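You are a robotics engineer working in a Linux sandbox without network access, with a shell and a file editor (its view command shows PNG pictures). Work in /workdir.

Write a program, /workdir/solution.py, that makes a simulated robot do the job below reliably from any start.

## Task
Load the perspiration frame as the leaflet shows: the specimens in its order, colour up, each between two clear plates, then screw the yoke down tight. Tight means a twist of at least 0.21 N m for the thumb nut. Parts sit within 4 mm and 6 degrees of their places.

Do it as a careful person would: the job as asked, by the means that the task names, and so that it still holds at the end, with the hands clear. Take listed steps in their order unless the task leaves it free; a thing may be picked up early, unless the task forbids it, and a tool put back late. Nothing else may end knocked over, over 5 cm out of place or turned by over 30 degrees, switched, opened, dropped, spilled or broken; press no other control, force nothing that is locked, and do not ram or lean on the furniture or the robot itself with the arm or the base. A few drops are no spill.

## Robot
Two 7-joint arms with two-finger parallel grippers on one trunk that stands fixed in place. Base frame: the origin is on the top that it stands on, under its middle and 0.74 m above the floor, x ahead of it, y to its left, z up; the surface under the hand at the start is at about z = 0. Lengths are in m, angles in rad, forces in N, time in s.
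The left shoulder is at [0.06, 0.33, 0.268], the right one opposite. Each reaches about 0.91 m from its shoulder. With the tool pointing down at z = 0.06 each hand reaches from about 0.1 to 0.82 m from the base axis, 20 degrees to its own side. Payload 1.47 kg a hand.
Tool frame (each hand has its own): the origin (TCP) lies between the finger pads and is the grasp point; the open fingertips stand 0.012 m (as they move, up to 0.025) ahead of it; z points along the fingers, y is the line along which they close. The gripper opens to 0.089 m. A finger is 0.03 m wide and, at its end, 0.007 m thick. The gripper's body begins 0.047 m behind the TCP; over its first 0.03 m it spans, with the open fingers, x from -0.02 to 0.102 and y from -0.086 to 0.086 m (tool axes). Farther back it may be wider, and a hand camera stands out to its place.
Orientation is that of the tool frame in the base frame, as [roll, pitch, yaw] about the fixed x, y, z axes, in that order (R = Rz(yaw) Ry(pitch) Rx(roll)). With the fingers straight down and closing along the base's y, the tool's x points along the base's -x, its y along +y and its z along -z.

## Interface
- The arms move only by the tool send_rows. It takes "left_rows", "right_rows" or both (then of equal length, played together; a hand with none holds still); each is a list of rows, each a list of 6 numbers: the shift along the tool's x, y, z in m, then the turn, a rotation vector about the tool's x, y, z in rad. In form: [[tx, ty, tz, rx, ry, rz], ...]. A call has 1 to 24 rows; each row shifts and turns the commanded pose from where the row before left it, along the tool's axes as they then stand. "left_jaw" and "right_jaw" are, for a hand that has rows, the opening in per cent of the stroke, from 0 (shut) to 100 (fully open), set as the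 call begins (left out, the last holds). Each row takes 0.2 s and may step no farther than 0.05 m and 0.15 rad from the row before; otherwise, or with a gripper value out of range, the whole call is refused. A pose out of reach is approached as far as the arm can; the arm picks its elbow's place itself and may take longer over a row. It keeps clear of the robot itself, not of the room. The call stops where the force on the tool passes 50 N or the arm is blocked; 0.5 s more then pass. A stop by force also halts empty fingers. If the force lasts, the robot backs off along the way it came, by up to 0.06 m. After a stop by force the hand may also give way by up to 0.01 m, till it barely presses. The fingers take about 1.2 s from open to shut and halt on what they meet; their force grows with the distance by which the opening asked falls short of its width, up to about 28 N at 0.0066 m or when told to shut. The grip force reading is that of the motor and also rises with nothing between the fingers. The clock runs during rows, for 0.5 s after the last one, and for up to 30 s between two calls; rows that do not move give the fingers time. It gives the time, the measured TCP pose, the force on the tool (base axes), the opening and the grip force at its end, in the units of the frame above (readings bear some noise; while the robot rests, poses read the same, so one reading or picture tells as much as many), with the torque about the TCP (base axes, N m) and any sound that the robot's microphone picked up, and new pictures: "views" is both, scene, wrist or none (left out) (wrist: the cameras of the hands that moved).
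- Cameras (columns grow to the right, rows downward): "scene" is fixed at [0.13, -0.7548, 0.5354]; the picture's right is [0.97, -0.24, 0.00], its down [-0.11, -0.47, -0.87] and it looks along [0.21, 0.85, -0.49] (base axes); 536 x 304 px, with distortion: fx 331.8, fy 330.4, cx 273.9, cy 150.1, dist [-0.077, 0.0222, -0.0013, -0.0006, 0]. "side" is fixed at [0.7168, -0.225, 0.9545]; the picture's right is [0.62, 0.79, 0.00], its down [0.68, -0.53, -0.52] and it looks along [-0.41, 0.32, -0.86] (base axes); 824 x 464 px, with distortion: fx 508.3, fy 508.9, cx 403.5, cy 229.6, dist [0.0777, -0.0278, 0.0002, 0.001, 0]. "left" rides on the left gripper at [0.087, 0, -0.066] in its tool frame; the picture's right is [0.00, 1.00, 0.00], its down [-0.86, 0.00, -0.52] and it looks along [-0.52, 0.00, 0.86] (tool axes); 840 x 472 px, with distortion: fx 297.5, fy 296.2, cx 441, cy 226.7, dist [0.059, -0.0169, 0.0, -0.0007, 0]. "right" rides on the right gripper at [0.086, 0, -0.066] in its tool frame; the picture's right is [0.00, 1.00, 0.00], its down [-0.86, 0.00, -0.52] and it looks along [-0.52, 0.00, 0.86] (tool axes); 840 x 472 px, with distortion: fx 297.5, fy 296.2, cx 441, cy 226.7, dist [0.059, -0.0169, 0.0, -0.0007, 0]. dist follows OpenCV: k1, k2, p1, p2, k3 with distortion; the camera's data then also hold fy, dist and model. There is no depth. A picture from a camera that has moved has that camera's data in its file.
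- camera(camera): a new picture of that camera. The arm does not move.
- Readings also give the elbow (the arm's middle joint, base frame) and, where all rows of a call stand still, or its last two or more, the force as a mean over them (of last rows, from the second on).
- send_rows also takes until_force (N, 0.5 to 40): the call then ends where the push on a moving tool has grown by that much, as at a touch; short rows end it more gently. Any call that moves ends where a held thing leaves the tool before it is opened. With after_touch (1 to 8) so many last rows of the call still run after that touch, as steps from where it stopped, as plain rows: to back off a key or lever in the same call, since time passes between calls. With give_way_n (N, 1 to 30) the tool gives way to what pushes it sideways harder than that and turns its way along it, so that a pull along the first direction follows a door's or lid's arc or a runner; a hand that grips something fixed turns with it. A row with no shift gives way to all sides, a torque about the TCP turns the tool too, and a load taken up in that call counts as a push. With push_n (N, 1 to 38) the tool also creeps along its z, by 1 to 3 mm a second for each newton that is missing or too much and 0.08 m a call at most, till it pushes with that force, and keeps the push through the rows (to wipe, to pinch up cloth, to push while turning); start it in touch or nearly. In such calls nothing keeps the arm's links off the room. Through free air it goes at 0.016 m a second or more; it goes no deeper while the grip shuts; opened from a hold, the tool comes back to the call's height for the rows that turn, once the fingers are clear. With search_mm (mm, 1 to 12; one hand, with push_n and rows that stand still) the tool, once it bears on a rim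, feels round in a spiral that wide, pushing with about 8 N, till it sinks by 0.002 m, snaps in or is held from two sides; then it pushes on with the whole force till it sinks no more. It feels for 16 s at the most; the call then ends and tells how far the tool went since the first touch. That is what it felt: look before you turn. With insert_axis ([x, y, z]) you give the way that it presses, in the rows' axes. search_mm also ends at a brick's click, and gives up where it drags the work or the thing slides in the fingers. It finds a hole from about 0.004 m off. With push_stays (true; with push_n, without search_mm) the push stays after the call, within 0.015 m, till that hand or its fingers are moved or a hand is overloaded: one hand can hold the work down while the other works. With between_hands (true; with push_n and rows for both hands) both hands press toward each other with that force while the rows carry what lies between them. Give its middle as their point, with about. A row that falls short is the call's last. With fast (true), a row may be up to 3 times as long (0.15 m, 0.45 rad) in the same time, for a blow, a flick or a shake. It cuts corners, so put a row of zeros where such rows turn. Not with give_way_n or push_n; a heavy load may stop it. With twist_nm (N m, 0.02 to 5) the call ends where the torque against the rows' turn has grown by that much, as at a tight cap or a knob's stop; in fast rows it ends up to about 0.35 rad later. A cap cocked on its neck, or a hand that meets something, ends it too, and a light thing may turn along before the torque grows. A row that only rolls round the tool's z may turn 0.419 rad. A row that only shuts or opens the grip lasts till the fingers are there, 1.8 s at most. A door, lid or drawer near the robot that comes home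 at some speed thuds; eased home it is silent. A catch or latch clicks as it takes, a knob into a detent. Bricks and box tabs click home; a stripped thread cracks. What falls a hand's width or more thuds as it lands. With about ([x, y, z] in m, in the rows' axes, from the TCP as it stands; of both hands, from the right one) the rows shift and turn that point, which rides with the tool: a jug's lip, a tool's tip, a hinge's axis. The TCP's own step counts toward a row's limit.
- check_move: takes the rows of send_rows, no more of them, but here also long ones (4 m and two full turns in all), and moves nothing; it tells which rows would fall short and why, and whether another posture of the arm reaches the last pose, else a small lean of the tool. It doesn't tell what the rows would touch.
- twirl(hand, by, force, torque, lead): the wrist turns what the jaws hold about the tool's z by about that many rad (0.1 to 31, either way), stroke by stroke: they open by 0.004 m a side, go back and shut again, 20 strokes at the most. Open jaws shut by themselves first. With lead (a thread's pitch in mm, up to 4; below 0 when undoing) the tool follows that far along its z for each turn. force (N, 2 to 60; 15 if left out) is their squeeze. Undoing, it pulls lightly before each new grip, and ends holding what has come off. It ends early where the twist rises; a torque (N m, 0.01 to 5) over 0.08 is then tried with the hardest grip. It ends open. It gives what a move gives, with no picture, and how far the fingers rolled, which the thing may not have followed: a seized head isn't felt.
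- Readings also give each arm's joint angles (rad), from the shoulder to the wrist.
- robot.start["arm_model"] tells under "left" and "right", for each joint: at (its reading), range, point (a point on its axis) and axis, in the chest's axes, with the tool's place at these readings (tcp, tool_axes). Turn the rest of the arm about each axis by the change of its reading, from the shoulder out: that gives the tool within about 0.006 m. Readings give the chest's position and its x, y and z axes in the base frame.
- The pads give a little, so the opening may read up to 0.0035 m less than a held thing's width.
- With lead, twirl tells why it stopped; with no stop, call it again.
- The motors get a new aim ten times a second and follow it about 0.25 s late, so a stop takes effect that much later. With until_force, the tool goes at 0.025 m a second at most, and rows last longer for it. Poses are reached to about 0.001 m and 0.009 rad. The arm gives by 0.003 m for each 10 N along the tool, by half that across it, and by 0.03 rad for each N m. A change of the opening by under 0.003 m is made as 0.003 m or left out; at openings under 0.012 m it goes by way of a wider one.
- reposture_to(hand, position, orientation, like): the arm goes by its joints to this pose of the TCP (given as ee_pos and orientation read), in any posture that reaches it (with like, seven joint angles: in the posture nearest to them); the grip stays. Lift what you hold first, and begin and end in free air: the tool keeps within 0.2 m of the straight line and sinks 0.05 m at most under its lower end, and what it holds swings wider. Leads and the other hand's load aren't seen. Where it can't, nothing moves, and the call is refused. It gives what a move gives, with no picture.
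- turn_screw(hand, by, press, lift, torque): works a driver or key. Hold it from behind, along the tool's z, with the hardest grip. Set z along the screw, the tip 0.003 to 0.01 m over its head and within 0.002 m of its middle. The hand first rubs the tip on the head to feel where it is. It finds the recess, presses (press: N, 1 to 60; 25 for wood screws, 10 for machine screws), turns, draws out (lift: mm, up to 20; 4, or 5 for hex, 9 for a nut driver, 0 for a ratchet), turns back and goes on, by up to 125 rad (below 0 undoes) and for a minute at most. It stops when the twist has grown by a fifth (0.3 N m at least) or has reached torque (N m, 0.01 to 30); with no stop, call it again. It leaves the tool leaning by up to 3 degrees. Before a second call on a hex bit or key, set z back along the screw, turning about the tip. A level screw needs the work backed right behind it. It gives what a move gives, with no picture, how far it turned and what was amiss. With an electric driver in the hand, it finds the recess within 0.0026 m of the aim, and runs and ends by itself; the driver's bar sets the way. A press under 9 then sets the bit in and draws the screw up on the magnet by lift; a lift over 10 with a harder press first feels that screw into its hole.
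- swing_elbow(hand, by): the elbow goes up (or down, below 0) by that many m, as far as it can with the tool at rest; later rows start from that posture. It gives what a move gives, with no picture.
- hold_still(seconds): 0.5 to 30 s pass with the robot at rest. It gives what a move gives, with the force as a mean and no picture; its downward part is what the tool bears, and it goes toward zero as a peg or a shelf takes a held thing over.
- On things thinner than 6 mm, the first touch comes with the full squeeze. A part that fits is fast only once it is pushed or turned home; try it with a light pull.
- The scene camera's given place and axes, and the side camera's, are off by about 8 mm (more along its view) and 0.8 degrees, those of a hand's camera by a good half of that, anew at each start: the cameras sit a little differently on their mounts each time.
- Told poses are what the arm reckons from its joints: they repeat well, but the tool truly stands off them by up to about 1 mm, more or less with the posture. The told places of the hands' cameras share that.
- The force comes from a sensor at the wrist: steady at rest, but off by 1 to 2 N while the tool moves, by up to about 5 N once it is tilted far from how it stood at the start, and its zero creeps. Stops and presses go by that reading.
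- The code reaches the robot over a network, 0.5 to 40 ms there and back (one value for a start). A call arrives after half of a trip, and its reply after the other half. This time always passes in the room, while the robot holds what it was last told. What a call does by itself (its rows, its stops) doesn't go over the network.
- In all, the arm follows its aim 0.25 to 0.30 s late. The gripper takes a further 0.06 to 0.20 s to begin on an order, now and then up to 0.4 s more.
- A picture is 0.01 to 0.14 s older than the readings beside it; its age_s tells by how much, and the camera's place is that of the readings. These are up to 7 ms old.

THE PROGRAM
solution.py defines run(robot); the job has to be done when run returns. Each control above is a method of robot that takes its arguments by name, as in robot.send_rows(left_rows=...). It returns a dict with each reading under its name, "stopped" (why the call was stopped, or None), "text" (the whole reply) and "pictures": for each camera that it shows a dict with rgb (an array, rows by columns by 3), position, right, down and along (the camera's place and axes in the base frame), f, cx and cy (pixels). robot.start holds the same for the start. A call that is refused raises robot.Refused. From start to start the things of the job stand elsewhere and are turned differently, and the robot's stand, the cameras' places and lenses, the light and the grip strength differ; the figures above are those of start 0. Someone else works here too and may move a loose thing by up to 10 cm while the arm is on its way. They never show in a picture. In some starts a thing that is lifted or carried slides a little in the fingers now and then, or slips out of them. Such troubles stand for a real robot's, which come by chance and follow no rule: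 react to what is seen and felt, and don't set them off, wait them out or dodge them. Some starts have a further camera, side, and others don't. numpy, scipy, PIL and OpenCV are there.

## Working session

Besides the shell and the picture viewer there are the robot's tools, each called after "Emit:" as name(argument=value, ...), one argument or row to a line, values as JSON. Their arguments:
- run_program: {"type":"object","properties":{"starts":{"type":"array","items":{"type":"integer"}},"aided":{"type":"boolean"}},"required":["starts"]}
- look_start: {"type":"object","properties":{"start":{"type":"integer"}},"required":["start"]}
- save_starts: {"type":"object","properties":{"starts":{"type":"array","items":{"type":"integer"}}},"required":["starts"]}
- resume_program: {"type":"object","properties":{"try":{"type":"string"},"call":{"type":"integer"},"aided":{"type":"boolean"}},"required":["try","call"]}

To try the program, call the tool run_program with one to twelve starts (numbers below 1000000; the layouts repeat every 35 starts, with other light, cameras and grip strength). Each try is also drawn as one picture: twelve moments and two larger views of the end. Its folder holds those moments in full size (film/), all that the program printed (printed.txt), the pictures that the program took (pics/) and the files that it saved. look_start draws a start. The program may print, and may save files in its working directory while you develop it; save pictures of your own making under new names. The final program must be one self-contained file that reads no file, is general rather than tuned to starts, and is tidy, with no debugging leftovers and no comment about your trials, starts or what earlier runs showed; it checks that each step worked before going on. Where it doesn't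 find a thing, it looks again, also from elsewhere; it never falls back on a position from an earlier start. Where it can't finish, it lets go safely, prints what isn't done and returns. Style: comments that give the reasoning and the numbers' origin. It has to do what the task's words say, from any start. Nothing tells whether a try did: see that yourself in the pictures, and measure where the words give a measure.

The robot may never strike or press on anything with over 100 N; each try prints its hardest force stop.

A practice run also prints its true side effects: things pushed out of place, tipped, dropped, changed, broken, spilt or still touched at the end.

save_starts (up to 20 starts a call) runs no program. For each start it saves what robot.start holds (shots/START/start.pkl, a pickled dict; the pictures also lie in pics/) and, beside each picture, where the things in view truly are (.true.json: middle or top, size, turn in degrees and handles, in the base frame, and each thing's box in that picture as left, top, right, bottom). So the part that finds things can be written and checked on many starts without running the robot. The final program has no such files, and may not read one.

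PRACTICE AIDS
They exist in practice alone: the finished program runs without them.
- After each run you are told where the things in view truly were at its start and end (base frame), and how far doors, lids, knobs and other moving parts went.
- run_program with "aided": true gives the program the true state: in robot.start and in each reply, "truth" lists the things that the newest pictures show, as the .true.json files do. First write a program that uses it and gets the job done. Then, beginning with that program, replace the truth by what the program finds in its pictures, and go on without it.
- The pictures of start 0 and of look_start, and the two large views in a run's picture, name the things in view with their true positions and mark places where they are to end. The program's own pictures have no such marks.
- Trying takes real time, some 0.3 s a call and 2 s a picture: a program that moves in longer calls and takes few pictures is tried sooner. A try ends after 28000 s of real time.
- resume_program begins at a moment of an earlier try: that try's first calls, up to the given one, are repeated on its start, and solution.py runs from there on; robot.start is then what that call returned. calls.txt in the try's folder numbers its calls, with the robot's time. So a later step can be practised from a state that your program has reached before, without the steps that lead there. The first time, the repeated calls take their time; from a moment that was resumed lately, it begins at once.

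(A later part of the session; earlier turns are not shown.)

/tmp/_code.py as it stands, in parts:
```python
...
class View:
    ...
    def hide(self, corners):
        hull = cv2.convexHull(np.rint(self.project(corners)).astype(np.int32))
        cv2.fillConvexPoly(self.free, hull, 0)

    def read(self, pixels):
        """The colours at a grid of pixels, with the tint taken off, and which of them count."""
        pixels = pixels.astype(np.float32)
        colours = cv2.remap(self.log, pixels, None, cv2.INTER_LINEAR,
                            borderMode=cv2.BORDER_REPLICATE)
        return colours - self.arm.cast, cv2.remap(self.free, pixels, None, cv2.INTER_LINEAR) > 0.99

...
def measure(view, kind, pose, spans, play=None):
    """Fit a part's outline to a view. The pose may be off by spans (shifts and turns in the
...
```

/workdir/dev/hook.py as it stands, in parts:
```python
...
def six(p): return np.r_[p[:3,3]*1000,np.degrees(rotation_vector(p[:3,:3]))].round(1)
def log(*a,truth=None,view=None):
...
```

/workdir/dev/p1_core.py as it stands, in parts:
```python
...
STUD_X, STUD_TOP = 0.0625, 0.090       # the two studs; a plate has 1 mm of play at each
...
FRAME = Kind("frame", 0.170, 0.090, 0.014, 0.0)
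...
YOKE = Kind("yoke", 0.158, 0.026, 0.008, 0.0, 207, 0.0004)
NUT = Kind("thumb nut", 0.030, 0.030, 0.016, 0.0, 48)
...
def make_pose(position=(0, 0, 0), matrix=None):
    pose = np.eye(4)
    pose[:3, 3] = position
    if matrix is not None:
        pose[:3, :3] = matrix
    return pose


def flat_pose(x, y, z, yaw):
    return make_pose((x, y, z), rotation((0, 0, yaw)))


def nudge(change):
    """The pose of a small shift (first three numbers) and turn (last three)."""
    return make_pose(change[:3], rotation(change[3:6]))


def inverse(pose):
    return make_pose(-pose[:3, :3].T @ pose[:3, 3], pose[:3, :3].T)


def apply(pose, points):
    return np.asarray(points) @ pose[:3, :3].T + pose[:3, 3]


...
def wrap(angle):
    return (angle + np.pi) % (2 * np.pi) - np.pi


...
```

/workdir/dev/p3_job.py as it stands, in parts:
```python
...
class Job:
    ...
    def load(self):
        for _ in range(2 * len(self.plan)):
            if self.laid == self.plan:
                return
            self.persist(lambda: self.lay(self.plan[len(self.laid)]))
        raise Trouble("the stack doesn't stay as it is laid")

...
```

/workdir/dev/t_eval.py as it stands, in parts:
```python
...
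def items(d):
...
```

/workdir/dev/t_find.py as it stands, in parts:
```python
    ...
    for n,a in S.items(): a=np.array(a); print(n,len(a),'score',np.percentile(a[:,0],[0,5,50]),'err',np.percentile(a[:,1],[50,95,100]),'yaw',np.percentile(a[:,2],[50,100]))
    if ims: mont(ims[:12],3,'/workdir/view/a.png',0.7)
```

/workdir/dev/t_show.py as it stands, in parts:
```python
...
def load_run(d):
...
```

View /workdir/runs/024_start7/film.png

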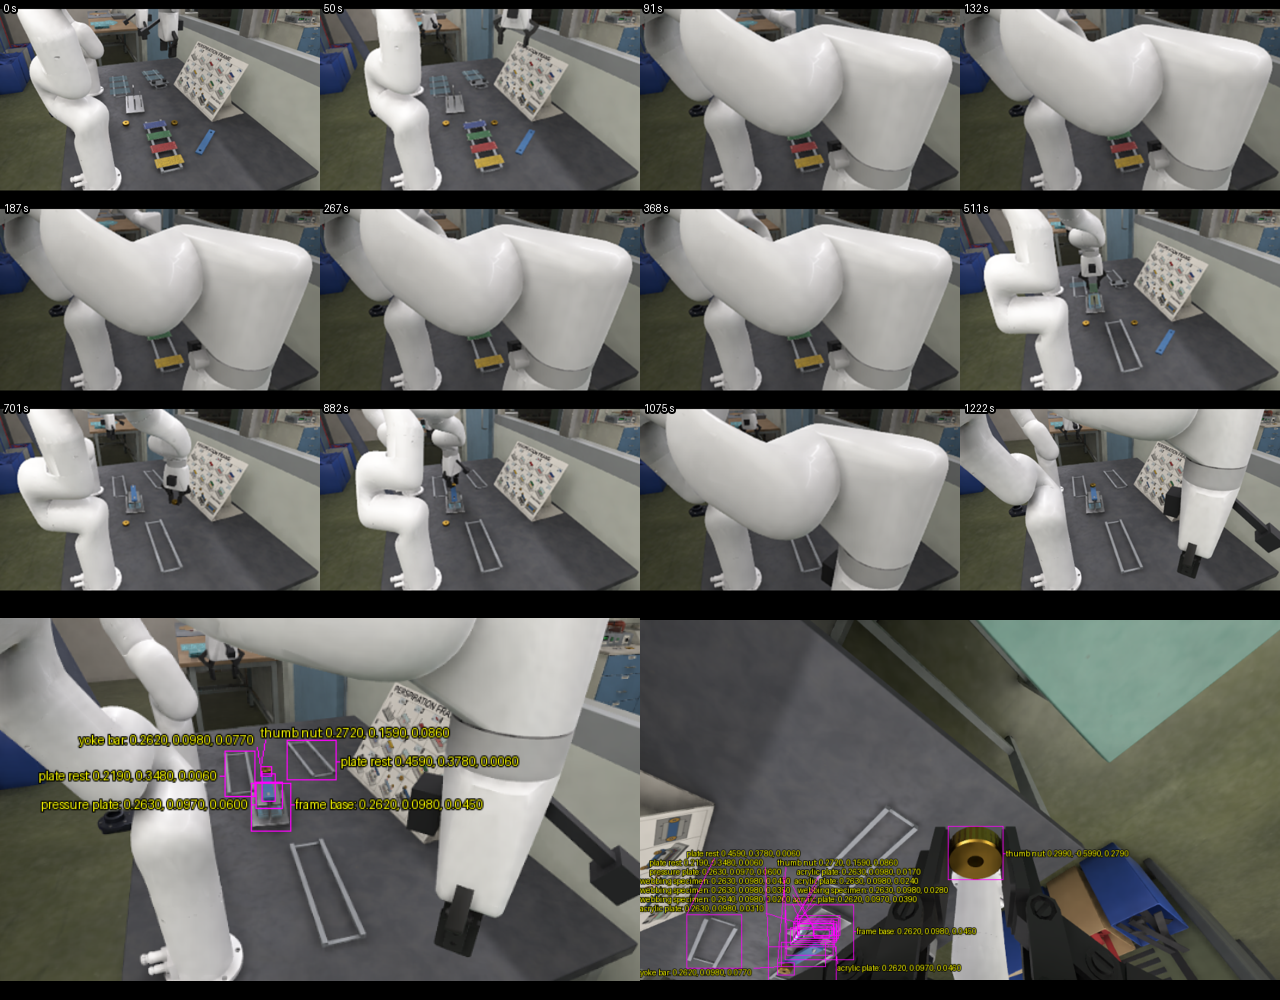

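```bash
cd /workdir && cat dev/t_show.py dev/offline.py; grep -n "calib" runs/024_start3/log.txt | cut -c1-200; sed -n '/\[337\] LAY/,/\[395\]/p' runs/024_start2/log.txt | cut -c1-200 | head -30; sed -n '/\[112\] LAY/,/\[175\]/p' runs/024_start7/log.txt | cut -c1-200 | head -30
```

```text
import sys; sys.path.insert(0,'/workdir/dev')
from t_fit import *
import re
def load_run(d):
    vs=run_views(g,d)
    for a in {v.arm for v in vs}:
        m=top_colour([v for v in vs if v.arm is a and v.meta['tag']=='look_around']); a.cast=m-m.mean()
    for l in open(d+'/log.txt' if os.path.exists(d+'/log.txt') else d+'/printed.txt'):
        m=re.search(r'calibrated (\w+) \S+ \[(.*?)\]',l)
        if m:
            x=np.array(m[2].split(),float); a=[v.arm for v in vs if v.arm.side==m[1]][0]; a.mount=a.mount@nudge(np.r_[x[:3]/1000,np.radians(x[3:])])
    return {v.meta['n']:v for v in vs}
def crop(v,items,box=(270,10),k=2,size=(300,400)):
    im=cv2.resize(bgr(v),None,fx=k,fy=k,interpolation=cv2.INTER_CUBIC)
    for kd,p in items: draw(im,v,kd,p,k)
    return im[k*box[1]:k*(box[1]+size[1]),k*box[0]:k*(box[0]+size[0])]
def load_resumed(d,sd,n):
    """views of a resumed try; sd,n: folder and key of the dumped state"""
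    S=pickle.load(open(sd+'/states.pkl','rb'))[n]; L=pickle.load(open(d+'/log.pkl','rb')); rd=dict(S['start'])
    arms={c:Arm(Fake(S['start']),rd,c) for c in('left','right')}
    for a,(m,c,t) in zip(arms.values(),S['arms']): a.mount,a.calibrated,a.cast=m,c,t
    out={}
    for c in arms:
        Lc=[l for l in L if l['cam']==c and l['n']>0]; fs=sorted(glob.glob(f"{d}/pics/*_{c}.png"))[-len(Lc):]
        for l,f in zip(Lc,fs):
            rd.update(l['state']); v=View(arms[c],dict(l,rgb=cv2.imread(f)[...,::-1])); v.meta=l; v.file=f; out[l['n']]=v
    return out,S
import sys,pickle,glob,json,os,numpy as np,cv2
sys.path.insert(0,'/workdir/tools')
from mont import mont
def load_code(parts):
    g={}; src=''.join(open('/workdir/dev/'+p).read() for p in parts); open('/tmp/_code.py','w').write(src); exec(compile(src,'/tmp/_code.py','exec'),g); return g
T=pickle.load(open('/workdir/tools/allt.pkl','rb'))
class Fake:
    def __init__(s,st): s.start=st
def start_views(g,s):
    st=pickle.load(open(f'/workdir/shots/{s}/start.pkl','rb')); r=Fake(st); rd=dict(st)
    return [g['View'](g['Arm'](r,rd,c),st['pictures'][c]) for c in('left','right')]
def run_views(g,d,tag=None):
    L=pickle.load(open(d+'/log.pkl','rb')); st0=pickle.load(open('/workdir/shots/0/start.pkl','rb'))
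    st=dict(L[0]['state']); st['arm_model']=st0['arm_model']; st['pictures']={l['cam']:l for l in L if l['k']==0}
    rd=dict(st); arms={c:g['Arm'](Fake(st),rd,c) for c in('left','right')}; out=[]
    for l in L:
        if l['cam'] not in arms or (tag and not l['tag'].startswith(tag)): continue
        fs=sorted(glob.glob(f"{d}/pics/*_{l['cam']}.png")); rgb=cv2.imread(fs[l['k']])[...,::-1]
        rd.update(l['state']); v=g['View'](arms[l['cam']],dict(l,rgb=rgb)); v.meta=l; v.file=fs[l['k']]; out.append(v)
    return out
def bgr(v): return np.clip(np.exp(v.log)-12,0,255).astype(np.uint8)[...,::-1].copy()
4:[26]   calib 0.9791666666666666 [ 273.3 -237.8    3.4   -0.5    0.2   -0. ]
5:[29]   calib 0.9166666666666666 [ 273.  -234.8    3.    -0.4    0.4    0. ]
6:[33]   calib 0.9583333333333334 [ 284.4 -228.     2.     0.3   -0.1   -0.4]
7:[36]   calib 0.9166666666666666 [ 286.7 -230.1    2.2    0.3   -0.3   -0.5]
8:[36] calibrated right 0.407437541829118 [5.4 1.6 3.2 0.  0.4 0.2] [ 280.3 -234.6    0.     0.     0.    -0.3]
[337] LAY clear plate
[340]   size clear plate 0.88 [-1.  -5.8  0.4 -0.   0.3  1.5] | true [-0.6  0.3] foot -0.4 yaw 0.5 tilt 0
[342]   size clear plate 0.9 [ 0.5 -0.2  0.6 -0.1  0.1  0. ] | true [-1.1  0.5] foot -0.6 yaw 0.4 tilt 0
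[344]   low [ 0.  -0.4  0.   0.1 -0.2 -0.1]
[349]   aim 0.97 [ 0.2  0.5  0.3  0.   0.  -0.1] 0.97 [ 0.1  0.5  0.3  0.   0.1 -0.1] | true [1.1 0.1] foot -1.2 yaw -0.1 tilt 0
[349]   frame 1.0 [-0.5 -0.3 -0.2] | true [0.4 0.8] foot 0.0 yaw 0.1 tilt 0
[374]   NOTE not seated -0.004199999999999995 [0. 0. 0. 0. 0. 0.]
[379]   aim 0.93 [-0.  -0.   0.1  0.   0.   0. ] 0.93 [-0.  -0.   0.1  0.   0.   0. ] | true [ 0.8 -0.7] foot 0.1 yaw -0.0 tilt 0
[379]   frame 1.0 [0.2 0.4 0.1] | true [0.1 0.5] foot 0.0 yaw -0.1 tilt 0
[403]     z 41.8 [ 1.11 -0.68  6.4 ] [-0.01  0.01  0.02] [0. 0. 0.]
[403]   lowered [ 0.3 -0.  -0.1 -0.1 -0.1 -0. ]
[406]   laid | true [ 0.7 -0.3] foot -0.6 yaw -0.1 tilt 0
[407]   frame 0.96 [ 0.1 -0.   0. ] | true [-0.   0.5] foot 0.0 yaw -0.1 tilt 0
[407]   inspect 0.0 [-0.1  0.   0.   0.   0.  -0. ] | true [-0.1 -0.9] foot -0.2 yaw -0.1 tilt 0
[407] LAY pressure plate
[410]   size pressure plate 0.88 [-5.1  6.2  0.7 -0.1  0.4  0.5] | true [-0.4 -0.8] foot -0.7 yaw 0.3 tilt 0
[412]   size pressure plate 0.77 [ 0.3 -0.   0.3 -0.4  0.3 -0.1] | true [-0.7 -0.8] foot -0.3 yaw 0.3 tilt 0
[414]   low [ 0.4  0.2  0.1 -0.1  0.1  0.4]
[419]   aim 0.6 [-0.9  0.3  0.4 -0.  -0.4 -0. ] 0.54 [-0.8  0.3  0.4  0.  -0.5 -0. ] | true [ 0.9 -0.5] foot -0.5 yaw 0.0 tilt 0
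[419]   frame 1.0 [-0.  -0.1 -0.2] | true [0.  0.6] foot 0.0 yaw 0.1 tilt 0
[442]     z 46.8 [0.6  0.19 5.6 ] [ 0.02 -0.07  0.01] [0. 0. 0.]
[442]   lowered [-0.5 -0.2 -0.4  0.  -0.1  0.1]
[445]   laid | true [-0.2 -0.8] foot -0.6 yaw 0.1 tilt 0
[445] LAY yoke
[445]   reposture left [ 0.98 -0.72 -0.03  2.65 -0.02  1.22  0.44]
[451]   size yoke 0.96 [ 4.2  2.6  2.3 -0.1  0.9  1.3] | true [ 0.7 -0.4] foot -2.3 yaw -0.3 tilt 0
[453]   size yoke 0.9 [-0.2  0.2  1.8 -0.1  0.6  0.1] | true [ 0.8 -0.6] foot -1.8 yaw -0.4 tilt 0
[455]   low [ 0.3  0.3  0.5 -0.  -0.2  0.2]
[460]   aim 0.78 [-0.6  0.4  1.  -0.   0.1 -0.1] 0.86 [-0.8  0.5  1.8 -0.1  0.7 -0.2] | true [ 0.9 -0.3] foot -1.1 yaw 0.1 tilt 0
[460]   frame 0.95 [0.1 0.1 0.1] | true [-0.1  0.5] foot 0.0 yaw -0.0 tilt 0
[112] LAY clear plate
[115]   size clear plate 0.9 [-2.5  5.9  0.5 -0.  -0.   1.3] | true [-0.9 -0. ] foot -0.5 yaw -0.3 tilt 0
[117]   size clear plate 0.88 [-0.4 -0.1  0.2 -0.   0.   0. ] | true [-0.5  0.1] foot -0.2 yaw -0.3 tilt 0
[119]   low [ 0.2 -0.1 -0.6  0.2 -0.1 -0.1]
[124]   aim 0.9 [-0.  -0.1  0.1 -0.   0.1 -0.2] 0.9 [-0.1 -0.1  0.2 -0.2  0.2 -0.2] | true [ 0.5 -0.3] foot -0.6 yaw -0.3 tilt 0
[124]   frame 1.0 [0.2 0.3 0. ] | true [0.3 0.7] foot 0.0 yaw 0.3 tilt 0
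[153]   NOTE not seated -0.0049999999999999906 [0. 0. 0. 0. 0. 0.]
[158]   aim 0.92 [-0.   0.   0.1 -0.   0.   0. ] 0.92 [-0.1  0.   0.1 -0.1  0.1  0. ] | true [ 1.  -0.5] foot -0.1 yaw 0.1 tilt 0
[158]   frame 1.0 [-0.1 -0.  -0.1] | true [0.4 0.7] foot 0.0 yaw 0.4 tilt 0
[184]     z 21.2 [0.48 0.18 2.3 ] [ 0.06  0.05 -0.03] [0. 0. 0.]
[184]   lowered [-0.4 -0.   0.1  0.2 -0.1  0.4]
[187]   laid | true [ 0.6 -0.3] foot -0.4 yaw 0.4 tilt 0
[188]   frame 0.96 [-0.4 -0.2  0. ] | true [0.8 0.9] foot 0.0 yaw 0.4 tilt 0
[188]   inspect 0.77 [ 0.2 -1.4 -0.4  0.   0.   0.6] | true [-0.   0.2] foot 0.4 yaw 0.8 tilt 0
[188] LAY blue specimen
[191]   size blue specimen 1.0 [ -3.9 -11.4  -0.2  -0.   -0.2  -0.3] | true [ 0.3 -0.7] foot 0.2 yaw 0.1 tilt 0
[193]   size blue specimen 1.0 [-0.3 -0.  -0.3  0.  -0.  -0.1] | true [ 0.6 -0.6] foot 0.3 yaw 0.2 tilt 0
[195]   low [-0.   0.2  0.2 -0.2  0.  -0.2]
[200]   aim 0.84 [-0.   0.  -0.3 -0.  -0.  -0.2] 0.84 [ 0.1  0.  -0.4 -0.1 -0.1 -0.2] | true [-0.3 -0.3] foot 0.1 yaw 0.7 tilt 0
[200]   frame 0.93 [0.5 0.2 0.1] | true [0.2 0.7] foot 0.0 yaw 0.4 tilt 0
[215]     z 25.8 [ 1.26 -0.91  5.3 ] [0.13 0.09 0.01] [0. 0. 0.]
[215]   lowered [-0.2 -0.7  1.  -0.1 -0.3 -0.4]
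[218]   laid | true [-0.6 -0.5] foot -0.4 yaw -0.6 tilt 0
[219]   frame 0.98 [-0.1 -0.1  0. ] | true [0.4 0.8] foot 0.0 yaw 0.4 tilt 0
[219]   inspect 0.46 [ 0.3 -0.6 -0.6  0.   0.  -0.7] | true [-0.7  0.2] foot 0.2 yaw 0.0 tilt 0
[219] LAY clear plate
[222]   size clear plate 0.88 [ 5.8  2.4  0.5  0.   0.  -1.3] | true [-0.6  0.2] foot -0.5 yaw 0.0 tilt 0
[224]   size clear plate 0.73 [ 0.3 -0.   0.3  0.2 -0.1  0. ] | true [-0.9  0.3] foot -0.3 yaw -0.0 tilt 0
[226]   low [-0.1  0.3 -0.1  0.  -0.2 -0.3]
[231]   aim 0.87 [ 0.5 -0.   0.4 -0.  -0.1 -0.2] 0.87 [ 0.5 -0.   0.4 -0.  -0.2 -0.2] | true [ 0.6 -0.4] foot -0.5 yaw -0.3 tilt 0
```

```bash
cd /workdir && cat > dev/t_force.py <<'E'
import sys,pickle,numpy as np,re
d=sys.argv[1]; a,b=int(sys.argv[2]),int(sys.argv[3])
print(open(d+'/calls.txt').read().split('\n')[a:b][0][:300])
for l in open(d+'/calls.txt').read().split('\n')[a:b]: print(l[:220])
E
python3 dev/t_force.py runs/024_start2 345 376 | cut -c1-200; ls runs/024_start2
```

```text
346 489.1 s send_rows
346 489.1 s send_rows
347 489.7 s check_move
348 494.7 s send_rows
349 494.7 s camera
350 496.0 s send_rows
351 497.1 s send_rows
352 498.3 s send_rows
353 499.4 s send_rows
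354 500.6 s send_rows
355 501.7 s send_rows
356 502.9 s send_rows
357 504.0 s send_rows
358 505.2 s send_rows
359 506.4 s send_rows
360 507.6 s send_rows
361 508.7 s send_rows
362 509.9 s send_rows
363 511.0 s send_rows
364 512.2 s send_rows
365 513.3 s send_rows
366 514.5 s send_rows
367 515.6 s send_rows
368 516.8 s send_rows
369 518.0 s send_rows
370 519.1 s send_rows
371 520.3 s send_rows
372 521.4 s send_rows
373 522.5 s send_rows
374 523.5 s send_rows
375 527.6 s send_rows
376 529.0 s send_rows
calls.txt
film
film.png
log.pkl
log.txt
pics
printed.txt
solution.py
states.pkl
```

```bash
cd /workdir && sed -n '/\[524\] LAY/,$p' runs/024_start7/log.txt | cut -c1-200 | head -30; cat dev/t_fit.py | head -12; cat > dev/t_v.py <<'E'
import sys; sys.path.insert(0,'/workdir/dev')
from t_show import *
# usage: t_v.py out run:call run:call ...
ims=[]; R={}
for a in sys.argv[2:]:
    r,n=a.split(':'); d='/workdir/runs/'+r
    if d not in R: R[d]=load_run(d)
    v=R[d][int(n)]; im=cv2.imread(v.file); cv2.putText(im,a,(5,20),0,.6,(0,255,255),2); ims.append(im)
while len(ims)%2: ims.append(ims[0]*0)
cv2.imwrite('/workdir/view/'+sys.argv[1]+'.png',np.vstack([np.hstack(ims[i:i+2]) for i in range(0,len(ims),2)]))
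E
python3 dev/t_v.py a 024_start1:495 024_start5:647 024_start7:540 024_start7:527
```

```text
[524] LAY thumb nut
[527]   size thumb nut 0.1 [-22.1  -4.3   3.1  -0.   -0.1  -0. ] | true [-174.8   66.5] foot -3.1 yaw -79.0 tilt 0
[530]   size thumb nut 1.0 [ 5.5 13.4 -1.5 -0.2  0.1  0. ] | true [ 0.2 -0.6] foot 1.5 yaw -79.0 tilt 0
[532]   size thumb nut 1.0 [ 0.  -0.6 -0.3 -0.3  0.1 -0. ] | true [0.1 0. ] foot 0.3 yaw -79.0 tilt 0
[534]   low [ 0.2 -0.8  0.4 -0.  -0.1 -0.2]
[540]   aim 1.0 [ 0.1  0.2 -0.2 -0.   0.   0. ] 1.0 [ 0.2  0.2 -0.3 -0.   0.   0. ] | true [ 0.  -0.6] foot -0.0 yaw 10.5 tilt 0
[540]   frame 0.3 [ 0.8  0.8 -0.2] | true [-0.3  0. ] foot 0.0 yaw -0.3 tilt 0
[557]   aim 1.0 [ 0.1 -0.  -0.  -0.   0.  -0. ] 1.0 [ 0.1 -0.  -0.1 -0.   0.  -0. ] | true [ 0.  -0.6] foot -0.3 yaw 10.8 tilt 0
[557]   frame 0.3 [ 3.5 -1.6 -1.2] | true [-0.3  0. ] foot 0.0 yaw -0.3 tilt 0
[598]   aim 1.0 [ 0.1 -0.  -0.  -0.   0.  -0. ] 1.0 [ 0.1 -0.  -0.1 -0.   0.  -0. ] | true [-0.4  0. ] foot 0.1 yaw 11.9 tilt 0
[598]   frame 0.0 [0.  4.4 0.3] | true [382.8  51.4] foot 0.0 yaw -5.6 tilt 0
[622]   aim 1.0 [-0. -0. -0. -0.  0. -0.] 1.0 [-0. -0.  0. -0.  0. -0.] | true [-0.1 -0.1] foot 0.6 yaw 11.6 tilt 1
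[622]   frame 0.0 [-0.   4.8  0.4] | true [382.9  50.6] foot 0.0 yaw -5.7 tilt 0
import sys,time; sys.path.insert(0,'/workdir/dev')
from offline import *
g=load_code(['p1_core.py','p2a_view.py','p2b_find.py','p2c_fit.py']); globals().update({k:v for k,v in g.items() if k[0]!='_'})
np.set_printoptions(precision=2,suppress=True,linewidth=160)
def draw(im,v,kind,pose,k=1):
    e=Edges(v,kind,pose,np.zeros(6)); o,w=e.offsets()
    for p,oo,ww,sh in zip(e.pixels,o,w,e.shown):
        c=(0,255,0) if abs(oo)<1.2 and ww>0.1 else (0,0,255) if sh else (255,0,0)
        cv2.circle(im,(int(round((p[0]+.5)*k-.5)),int(round((p[1]+.5)*k-.5))),1,c,-1)
def six(p): return np.r_[p[:3,3]*1000,np.degrees(rotation_vector(p[:3,:3]))]
def old_views(d):
    L=pickle.load(open(d+'/log.pkl','rb')); st=pickle.load(open('/workdir/shots/0/start.pkl','rb')); rd=dict(st)
```

View /workdir/view/a.png

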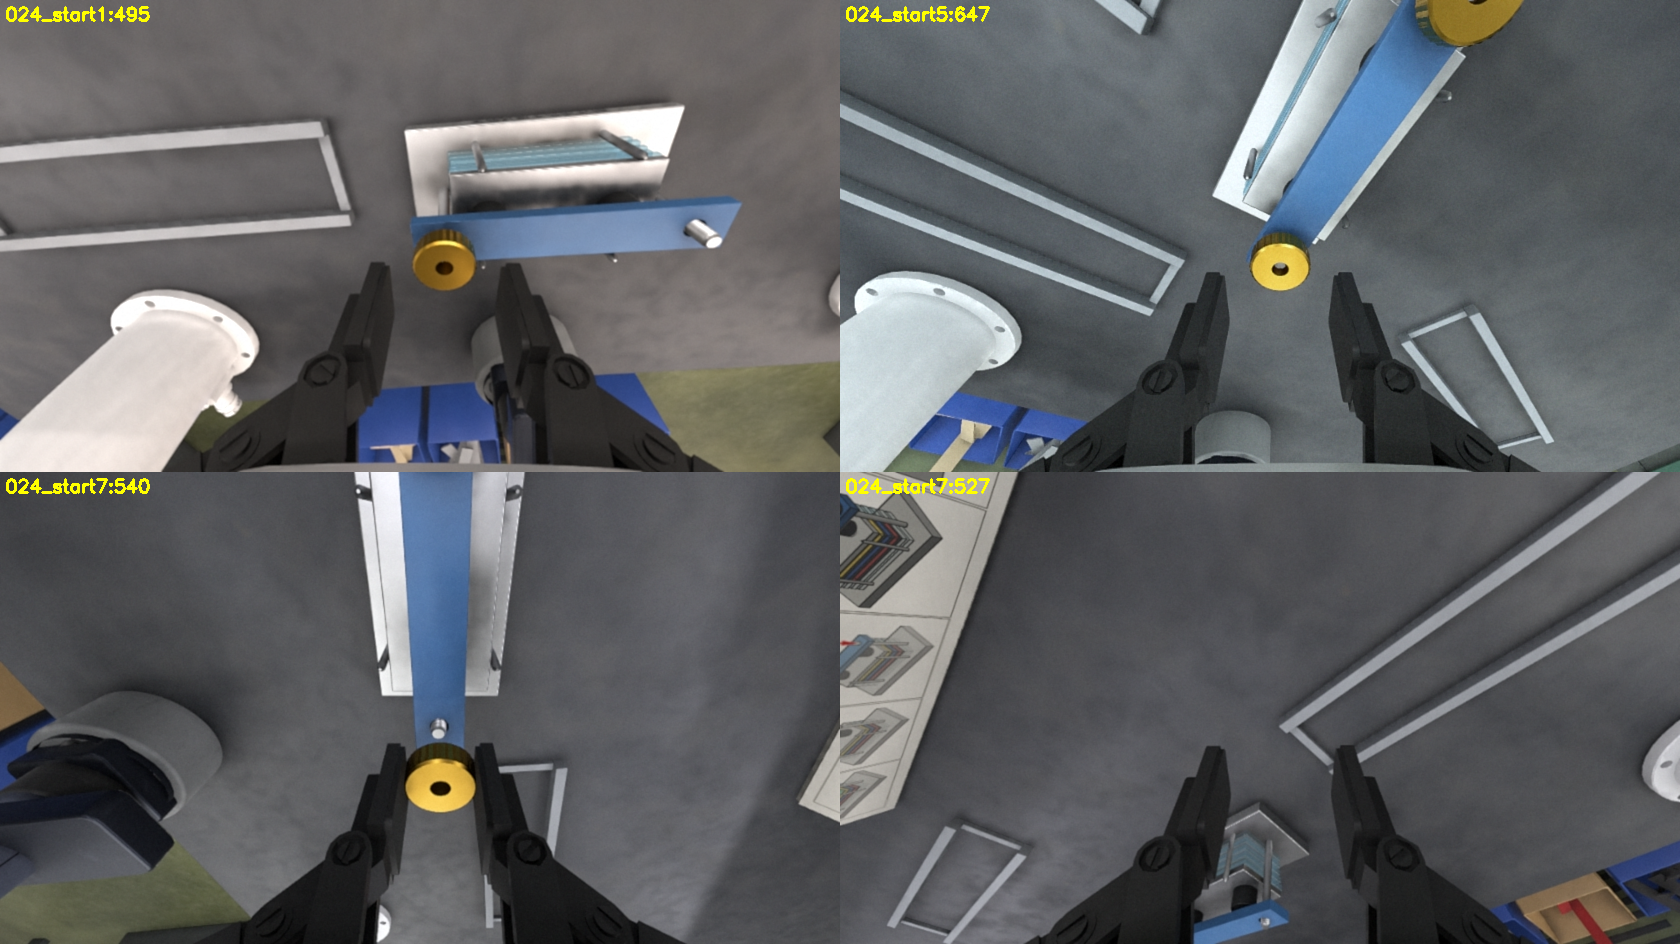

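```bash
cd /workdir && python3 - <<'E'
import pickle
for s in (7,2,5,1):
    L=pickle.load(open(f'runs/024_start{s}/log.pkl','rb')); last=None
    print('start',s)
    for l in L:
        y=[t for t in l['truth'] or [] if t['name']=='yoke bar' and t['centre'][2]>0.05]
        if y and l['cam'] in('left','right'):
            n=[t['centre'][2] for t in l['truth'] if t['name']=='thumb nut' and t['centre'][2]>.05]
            r=(y[0]['centre'][2],y[0]['tilt'],y[0]['foot_top_z'],n)
            if r!=last: print('  ',l['n'],l['tag'],r)
            last=r
E
sed -n '/LAY thumb nut/,$p' runs/024_start2/log.txt | grep -E "twirl|stud|nut give|LAY" | cut -c1-150
```

```text
start 7
   469 over_frame (0.106, 0, [0.102, 0.11], [])
   486 lay (0.074, 0, [0.07, 0.078], [])
   498 over_frame (0.074, 0, [0.07, 0.078], [0.118])
   506 grip_nut (0.074, 0, [0.07, 0.078], [0.094])
   513 grip_nut (0.074, 0, [0.07, 0.078], [0.092])
   520 grip_nut (0.075, 0, [0.071, 0.079], [0.089])
   527 size_up (0.077, 3, [0.069, 0.086], [0.086])
   540 over_frame (0.077, 3, [0.069, 0.086], [0.118, 0.086])
   543 look_at (0.077, 3, [0.069, 0.086], [0.279, 0.086])
   546 look_at (0.077, 3, [0.069, 0.086], [0.278, 0.086])
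   551 look_at (0.077, 3, [0.069, 0.086], [0.219, 0.086])
   557 over_frame (0.077, 3, [0.069, 0.086], [0.118, 0.086])
   560 look_at (0.077, 3, [0.069, 0.086], [0.279, 0.086])
   568 look_at (0.077, 3, [0.069, 0.086], [0.219, 0.086])
   579 look_at (0.077, 3, [0.069, 0.086], [0.279, 0.086])
   587 look_at (0.077, 3, [0.069, 0.086], [0.217, 0.086])
   595 look_at (0.077, 3, [0.069, 0.086], [0.279, 0.086])
   598 over_frame (0.077, 3, [0.069, 0.086], [0.117, 0.086])
   604 look_at (0.077, 3, [0.069, 0.086], [0.219, 0.086])
   610 look_at (0.077, 3, [0.069, 0.086], [0.278, 0.086])
   616 look_at (0.077, 3, [0.069, 0.086], [0.28, 0.086])
   619 look_at (0.077, 3, [0.069, 0.086], [0.278, 0.086])
   622 over_frame (0.077, 3, [0.069, 0.086], [0.118, 0.086])
   628 look_at (0.077, 3, [0.069, 0.086], [0.218, 0.086])
   634 look_at (0.077, 3, [0.069, 0.086], [0.279, 0.086])
start 2
   460 over_frame (0.106, 0, [0.102, 0.11], [])
   477 lay (0.074, 0, [0.07, 0.078], [])
   489 over_frame (0.074, 0, [0.07, 0.078], [0.119])
   497 grip_nut (0.074, 0, [0.07, 0.078], [0.094])
   504 grip_nut (0.074, 0, [0.07, 0.078], [0.091])
   511 grip_nut (0.075, 0, [0.071, 0.079], [0.088])
   525 size_up (0.075, 1, [0.07, 0.08], [0.087])
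   535 over_frame (0.075, 1, [0.07, 0.08], [0.118, 0.087])
   543 grip_nut (0.075, 1, [0.07, 0.08], [0.094, 0.087])
   551 grip_nut (0.075, 1, [0.07, 0.08], [0.091, 0.087])
   558 grip_nut (0.075, 1, [0.07, 0.08], [0.088, 0.087])
   566 grip_nut (0.075, 0, [0.071, 0.079], [0.087, 0.087])
   588 grip_nut (0.075, 0, [0.071, 0.079], [0.087, 0.086])
   595 grip_nut (0.075, 0, [0.07, 0.079], [0.086, 0.086])
start 5
   487 over_frame (0.105, 0, [0.101, 0.11], [])
   503 lay (0.074, 0, [0.07, 0.078], [])
   518 over_frame (0.074, 0, [0.07, 0.078], [0.118])
   526 grip_nut (0.074, 0, [0.07, 0.078], [0.094])
   533 grip_nut (0.074, 0, [0.07, 0.078], [0.091])
   540 grip_nut (0.075, 0, [0.071, 0.079], [0.088])
   550 size_up (0.075, 0, [0.071, 0.079], [0.087])
   604 over_frame (0.075, 0, [0.071, 0.079], [0.087, 0.119])
   612 grip_nut (0.075, 0, [0.071, 0.079], [0.087, 0.094])
   619 grip_nut (0.075, 0, [0.071, 0.079], [0.087, 0.091])
   626 grip_nut (0.075, 0, [0.071, 0.079], [0.087, 0.088])
   633 grip_nut (0.075, 0, [0.071, 0.079], [0.087, 0.087])
   647 grip_nut (0.075, 0, [0.07, 0.079], [0.086, 0.087])
start 1
   451 over_frame (0.105, 0, [0.101, 0.109], [])
   468 lay (0.074, 0, [0.07, 0.078], [])
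   480 over_frame (0.074, 0, [0.07, 0.078], [0.118])
   488 grip_nut (0.074, 0, [0.07, 0.078], [0.094])
   495 grip_nut (0.074, 0, [0.07, 0.078], [0.091])
[477] LAY thumb nut
[493]   nut give_way_n [-0.5   0.33 -3.45] | true [ 0.2 -0.6] foot -0.5 yaw 75.7 tilt 0
[497]   on stud 0.98 h 7.5 [ 0.1  -0.51] | true [ 0.5 -0.2] foot -0.1 yaw 16.0 tilt 0
[500]   twirl 0.05 False 14.992 7 [ 0.96 -0.72 -0.16  2.99 -0.14  0.88 -0.56]
[504]   on stud 1.0 h 4.7 [ 0.55 -0.77] | true [0.4 0.1] foot -0.3 yaw 52.0 tilt 0
[507]   twirl 0.05 False 14.416 7 [ 1.05 -0.73 -0.26  3.   -0.25  0.87 -1.49]
[511]   on stud 0.98 h 1.6 [ 0.32 -0.35] | true [ 0.4 -0.3] foot -0.2 yaw -55.0 tilt 0
  [514] twirl stopped: the twist at the wrist rose to the torque asked for
[514]   twirl 0.05 True 0.297 2 [ 1.04 -0.73 -0.25  3.   -0.22  0.87 -1.5 ]
[518]   on stud 0.92 h 1.6 [ 0.38 -0.18] | true [ 0.6 -0.2] foot -0.2 yaw -70.0 tilt 0
  [521] twirl stopped: the twist at the wrist rose to the torque asked for
[521]   twirl 0.05 True 5.463 7 [ 1.06 -0.72 -0.28  2.99 -0.24  0.87 -1.07]
[522] LAY thumb nut
[539]   nut give_way_n [-0.47 -0.1  -3.66] | true [ 0.5 -0.6] foot -0.3 yaw 45.7 tilt 0
[543]   on stud 1.0 h 7.0 [-0.15  0.03] | true [-0.8 -0.2] foot 0.4 yaw -14.0 tilt 0
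[546]   twirl 0.05 False 14.992 6 [ 0.95 -0.48  0.35  2.83  0.24  0.78 -0.41]
[551]   on stud 0.98 h 4.4 [0.1  0.18] | true [-0.8 -0.2] foot 0.0 yaw 26.0 tilt 0
[554]   twirl 0.05 False 14.853 7 [ 1.53 -0.47 -0.28  2.85 -0.18  0.75 -3.06]
[558]   on stud 0.98 h -0.0 [ 0.78 -0.79] | true [-1.   0.5] foot 1.4 yaw 76.0 tilt 0
[561]   twirl 0.05 False 3.91 3 [ 1.5  -0.45 -0.25  2.84 -0.16  0.75 -0.57]
[566]   on stud 1.0 h 0.6 [-0.06  0.08] | true [-0.8 -0.3] foot -0.2 yaw 31.0 tilt 0
  [569] twirl stopped: the twist at the wrist rose to the torque asked for
[569]   twirl 0.05 True 0.489 2 [ 0.96 -0.47  0.34  2.84  0.22  0.76  1.56]
[573]   on stud 1.0 h 0.4 [-0.19 -0.07] | true [-0.9 -0.4] foot 0.0 yaw 3.0 tilt 0
  [576] twirl stopped: the twist at the wrist rose to the torque asked for
[576]   twirl 0.16 True 1.937 3 [ 1.   -0.47  0.3   2.84  0.2   0.76  0.91]
[580]   on stud 1.0 h 0.3 [ 0.64 -0.43] | true [0.5 0.8] foot 0.1 yaw -65.0 tilt 0
  [583] twirl stopped: the twist at the wrist rose to the torque asked for
[583]   twirl 0.32 True 0.646 2 [ 1.   -0.72 -0.21  3.   -0.19  0.86 -0.55]
[588]   on stud 1.0 h -0.1 [-0.1   0.07] | true [-1.  -0.5] foot 0.5 yaw 62.0 tilt 0
  [591] twirl stopped: the twist at the wrist rose to the torque asked for
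[591]   twirl 0.32 True 0.489 2 [ 0.61 -0.56  0.71  2.83  0.5   0.82  1.28]
[595]   on stud 0.95 h -2.6 [ 1.48 -1.06] | true [-1.5  1.2] foot 2.0 yaw 78.0 tilt 0
  [598] twirl stopped: the twist at the wrist rose to the torque asked for
[598]   twirl 0.32 True 0.017 2 [ 0.08 -0.93  0.86  2.95  0.76  1.07  2.78]
```

```bash
cd /workdir && cat > dev/t_frame.py <<'E'
import sys; sys.path.insert(0,'/workdir/dev')
from t_show import *
import itertools,copy
def corners(length, width, low, high):
    return np.array(list(itertools.product((length / 2, -length / 2), (width / 2, -width / 2), (low, high))))
def tp(t,kind,z=None):
    return flat_pose(*t['centre'][:2], t['foot_top_z'][0] if z is None else z, np.radians(t['yaw']))
rng=np.random.default_rng(0)
res={}
for d in sorted(glob.glob('/workdir/runs/024_start*')):
    V=load_run(d)
    for n,v in V.items():
        tr=v.meta['truth'] or []; F=[t for t in tr if t['name']=='frame base']
        if not F or v.meta['tag'] not in('over_frame','grip_nut'): continue
        F=tp(F[0],FRAME,0)
        if np.linalg.norm((v.tool-F)[:2,3])>0.1: continue
        near=[t for t in tr if np.hypot(*(np.array(t['centre'][:2])-F[:2,3]))<0.07 and t['name']!='frame base']
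        Y=[t for t in near if t['name']=='yoke bar' and t['centre'][2]<.085]
        guess=F@nudge((*rng.normal(0,.001,2),0,0,0,rng.normal(0,.005)))
        if Y:
            y=tp(Y[0],YOKE,.0706); N=[t for t in near if t['name']=='thumb nut']
            if v.meta['tag']=='grip_nut':
                t=min(N,key=lambda t:np.linalg.norm(np.array(t['centre'])-v.tool[:3,3])); p=tp(t,NUT,t['centre'][2]-.008)
                p[:3,:3]=np.eye(3); q,s=measure(v,NUT,p@nudge((*rng.normal(0,.001,3),0,0,0)),(.003,.003,.008,0,0,0))
                res.setdefault('nut',[]).append(np.r_[s,(inverse(v.tool)[:3,:3]@(q-p)[:3,3])*1000])
            else:
                for t in N: v.hide(apply(tp(t,NUT),corners(.03,.03,0.003,.018)))
                q,s=measure(v,YOKE,guess@make_pose((0,0,.0706)),(.006,.006,0,0,0,.04),(0,0,.002,0,.01,0))
                x=np.sign(apply(inverse(F),v.tool[:3,3])[0])*STUD_X
                print(d[-6:],n,'yoke',round(s,2),apply(inverse(F)@q,(x,0,0))*1000-(x*1000,0,70.6))
            continue
        held=[t for t in near if t['centre'][2]>.095]; st=[t['foot_top_z'][1] for t in near if t['centre'][2]<.085]
        if not held: continue
        h=held[0]; v.hide(apply(tp(h,None),corners(h['size'][0]+.004,h['size'][1]+.004,0,min(h['size'][2],.008)+.002)))
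        top=min(max(st+[.014]),.055); out=[]
        for mode in range(4):
            w=copy.copy(v); w.free=v.free.copy()
            if top>.015 or mode==0: w.hide(apply(guess,corners(.117,.060,top if mode==0 else .014,top)))
            q,s=measure(w,FRAME,guess,(.006,.006,0,0,0,.04),(0,0,(0,0,.001,.003)[mode],0,0,0))
            e=six(inverse(F)@q); e[5]=np.degrees(wrap(2*np.radians(e[5]))/2); et=inverse(v.tool)[:3,:3]@(q-F)[:3,3]*1000
            res.setdefault((d[-6:],mode),[]).append(np.r_[s,et,e[5]])
for k,r in res.items():
    r=np.array(r); print(k,len(r),'min sup %.2f'%r[:,0].min(),'mean',r.mean(0),'sd',r.std(0)[1:],'max',np.abs(r).max(0)[1:])
E
python3 dev/t_frame.py
```

```text
start1 480 yoke 0.5 [-0.15 -1.14  2.06]
start2 489 yoke 0.3 [-2.18 -0.77  2.97]
start2 535 yoke 0.4 [ 0.95 -1.95  3.52]
start5 518 yoke 0.6 [ 0.99 -0.14  2.68]
start5 604 yoke 0.6 [ 1.9   2.11 -1.1 ]
start7 498 yoke 0.47 [0.33 0.68 0.45]
start7 540 yoke 0.6 [2.34 0.16 3.67]
start7 557 yoke 0.5 [2.57 0.35 4.26]
('start1', 0) 11 min sup 0.89 mean [ 0.97 -0.12 -0.12 -0.   -0.49] sd [0.94 0.77 0.   0.19] max [1.16 1.   0.01 0.68]
('start1', 1) 11 min sup 0.89 mean [ 0.97 -0.12 -0.12 -0.   -0.49] sd [0.94 0.77 0.   0.19] max [1.16 1.   0.01 0.68]
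('start1', 2) 11 min sup 0.89 mean [ 0.97 -0.12 -0.11 -0.09 -0.49] sd [0.94 0.78 0.21 0.19] max [1.16 1.   0.45 0.68]
('start1', 3) 11 min sup 0.89 mean [ 0.97 -0.12 -0.11 -0.12 -0.49] sd [0.94 0.78 0.28 0.19] max [1.16 0.99 0.6  0.68]
nut 26 min sup 0.94 mean [ 0.98 -0.25  0.43  0.35] sd [0.69 0.35 0.51] max [1.39 0.96 1.19]
('start2', 0) 12 min sup 0.93 mean [ 0.98 -0.13 -0.09  0.    0.06] sd [0.22 0.58 0.   0.09] max [0.51 0.97 0.01 0.21]
('start2', 1) 12 min sup 0.93 mean [ 0.98 -0.13 -0.09  0.    0.06] sd [0.22 0.58 0.   0.09] max [0.51 0.97 0.01 0.21]
('start2', 2) 12 min sup 0.93 mean [ 0.98 -0.14 -0.09  0.16  0.06] sd [0.22 0.59 0.23 0.09] max [0.52 0.95 0.5  0.21]
('start2', 3) 12 min sup 0.93 mean [ 0.98 -0.14 -0.09  0.22  0.06] sd [0.22 0.59 0.31 0.08] max [0.52 0.94 0.67 0.21]
('start3', 0) 7 min sup 0.64 mean [ 0.81  1.9   0.77  0.   -0.36] sd [1.28 0.61 0.01 0.07] max [3.2  1.53 0.01 0.45]
('start3', 1) 7 min sup 0.64 mean [ 0.81  1.9   0.77  0.   -0.36] sd [1.28 0.61 0.01 0.07] max [3.2  1.53 0.01 0.45]
('start3', 2) 7 min sup 0.93 mean [ 0.97  1.89  0.41 -1.26 -0.32] sd [1.27 0.91 1.17 0.06] max [3.2  1.51 2.38 0.42]
('start3', 3) 7 min sup 0.93 mean [ 0.97  1.88  0.35 -1.73 -0.35] sd [1.27 0.96 1.61 0.07] max [3.19 1.51 3.26 0.43]
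('start5', 0) 11 min sup 0.89 mean [ 0.97 -0.22  0.24 -0.    0.28] sd [0.19 0.31 0.   0.1 ] max [0.58 0.69 0.   0.44]
('start5', 1) 11 min sup 0.89 mean [ 0.97 -0.22  0.24 -0.    0.28] sd [0.19 0.31 0.   0.1 ] max [0.58 0.69 0.   0.44]
('start5', 2) 11 min sup 0.89 mean [ 0.97 -0.23  0.24 -0.18  0.27] sd [0.19 0.31 0.13 0.1 ] max [0.57 0.69 0.43 0.44]
('start5', 3) 11 min sup 0.89 mean [ 0.97 -0.23  0.24 -0.23  0.27] sd [0.19 0.31 0.17 0.1 ] max [0.57 0.68 0.54 0.44]
('start6', 0) 6 min sup 0.77 mean [ 0.93 -0.53  0.24  0.   -0.12] sd [0.5  0.89 0.   0.21] max [0.96 1.45 0.   0.35]
('start6', 1) 6 min sup 0.77 mean [ 0.93 -0.53  0.24  0.   -0.12] sd [0.5  0.89 0.   0.21] max [0.96 1.45 0.   0.35]
('start6', 2) 6 min sup 0.89 mean [ 0.96 -0.52  0.18 -0.31 -0.13] sd [0.5  0.97 0.37 0.22] max [0.96 1.52 1.04 0.4 ]
('start6', 3) 6 min sup 0.89 mean [ 0.96 -0.52  0.18 -0.42 -0.14] sd [0.5  0.98 0.51 0.22] max [0.96 1.56 1.43 0.42]
('start7', 0) 12 min sup 0.90 mean [ 0.97  0.13 -0.14 -0.   -0.14] sd [0.51 0.62 0.   0.31] max [0.76 0.79 0.   0.46]
('start7', 1) 12 min sup 0.90 mean [ 0.97  0.13 -0.14 -0.   -0.14] sd [0.51 0.62 0.   0.31] max [0.76 0.79 0.   0.46]
('start7', 2) 12 min sup 0.90 mean [ 0.97  0.12 -0.14  0.14 -0.14] sd [0.51 0.62 0.15 0.31] max [0.75 0.82 0.33 0.46]
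('start7', 3) 12 min sup 0.90 mean [ 0.97  0.12 -0.14  0.18 -0.14] sd [0.51 0.62 0.19 0.31] max [0.75 0.83 0.44 0.46]
```

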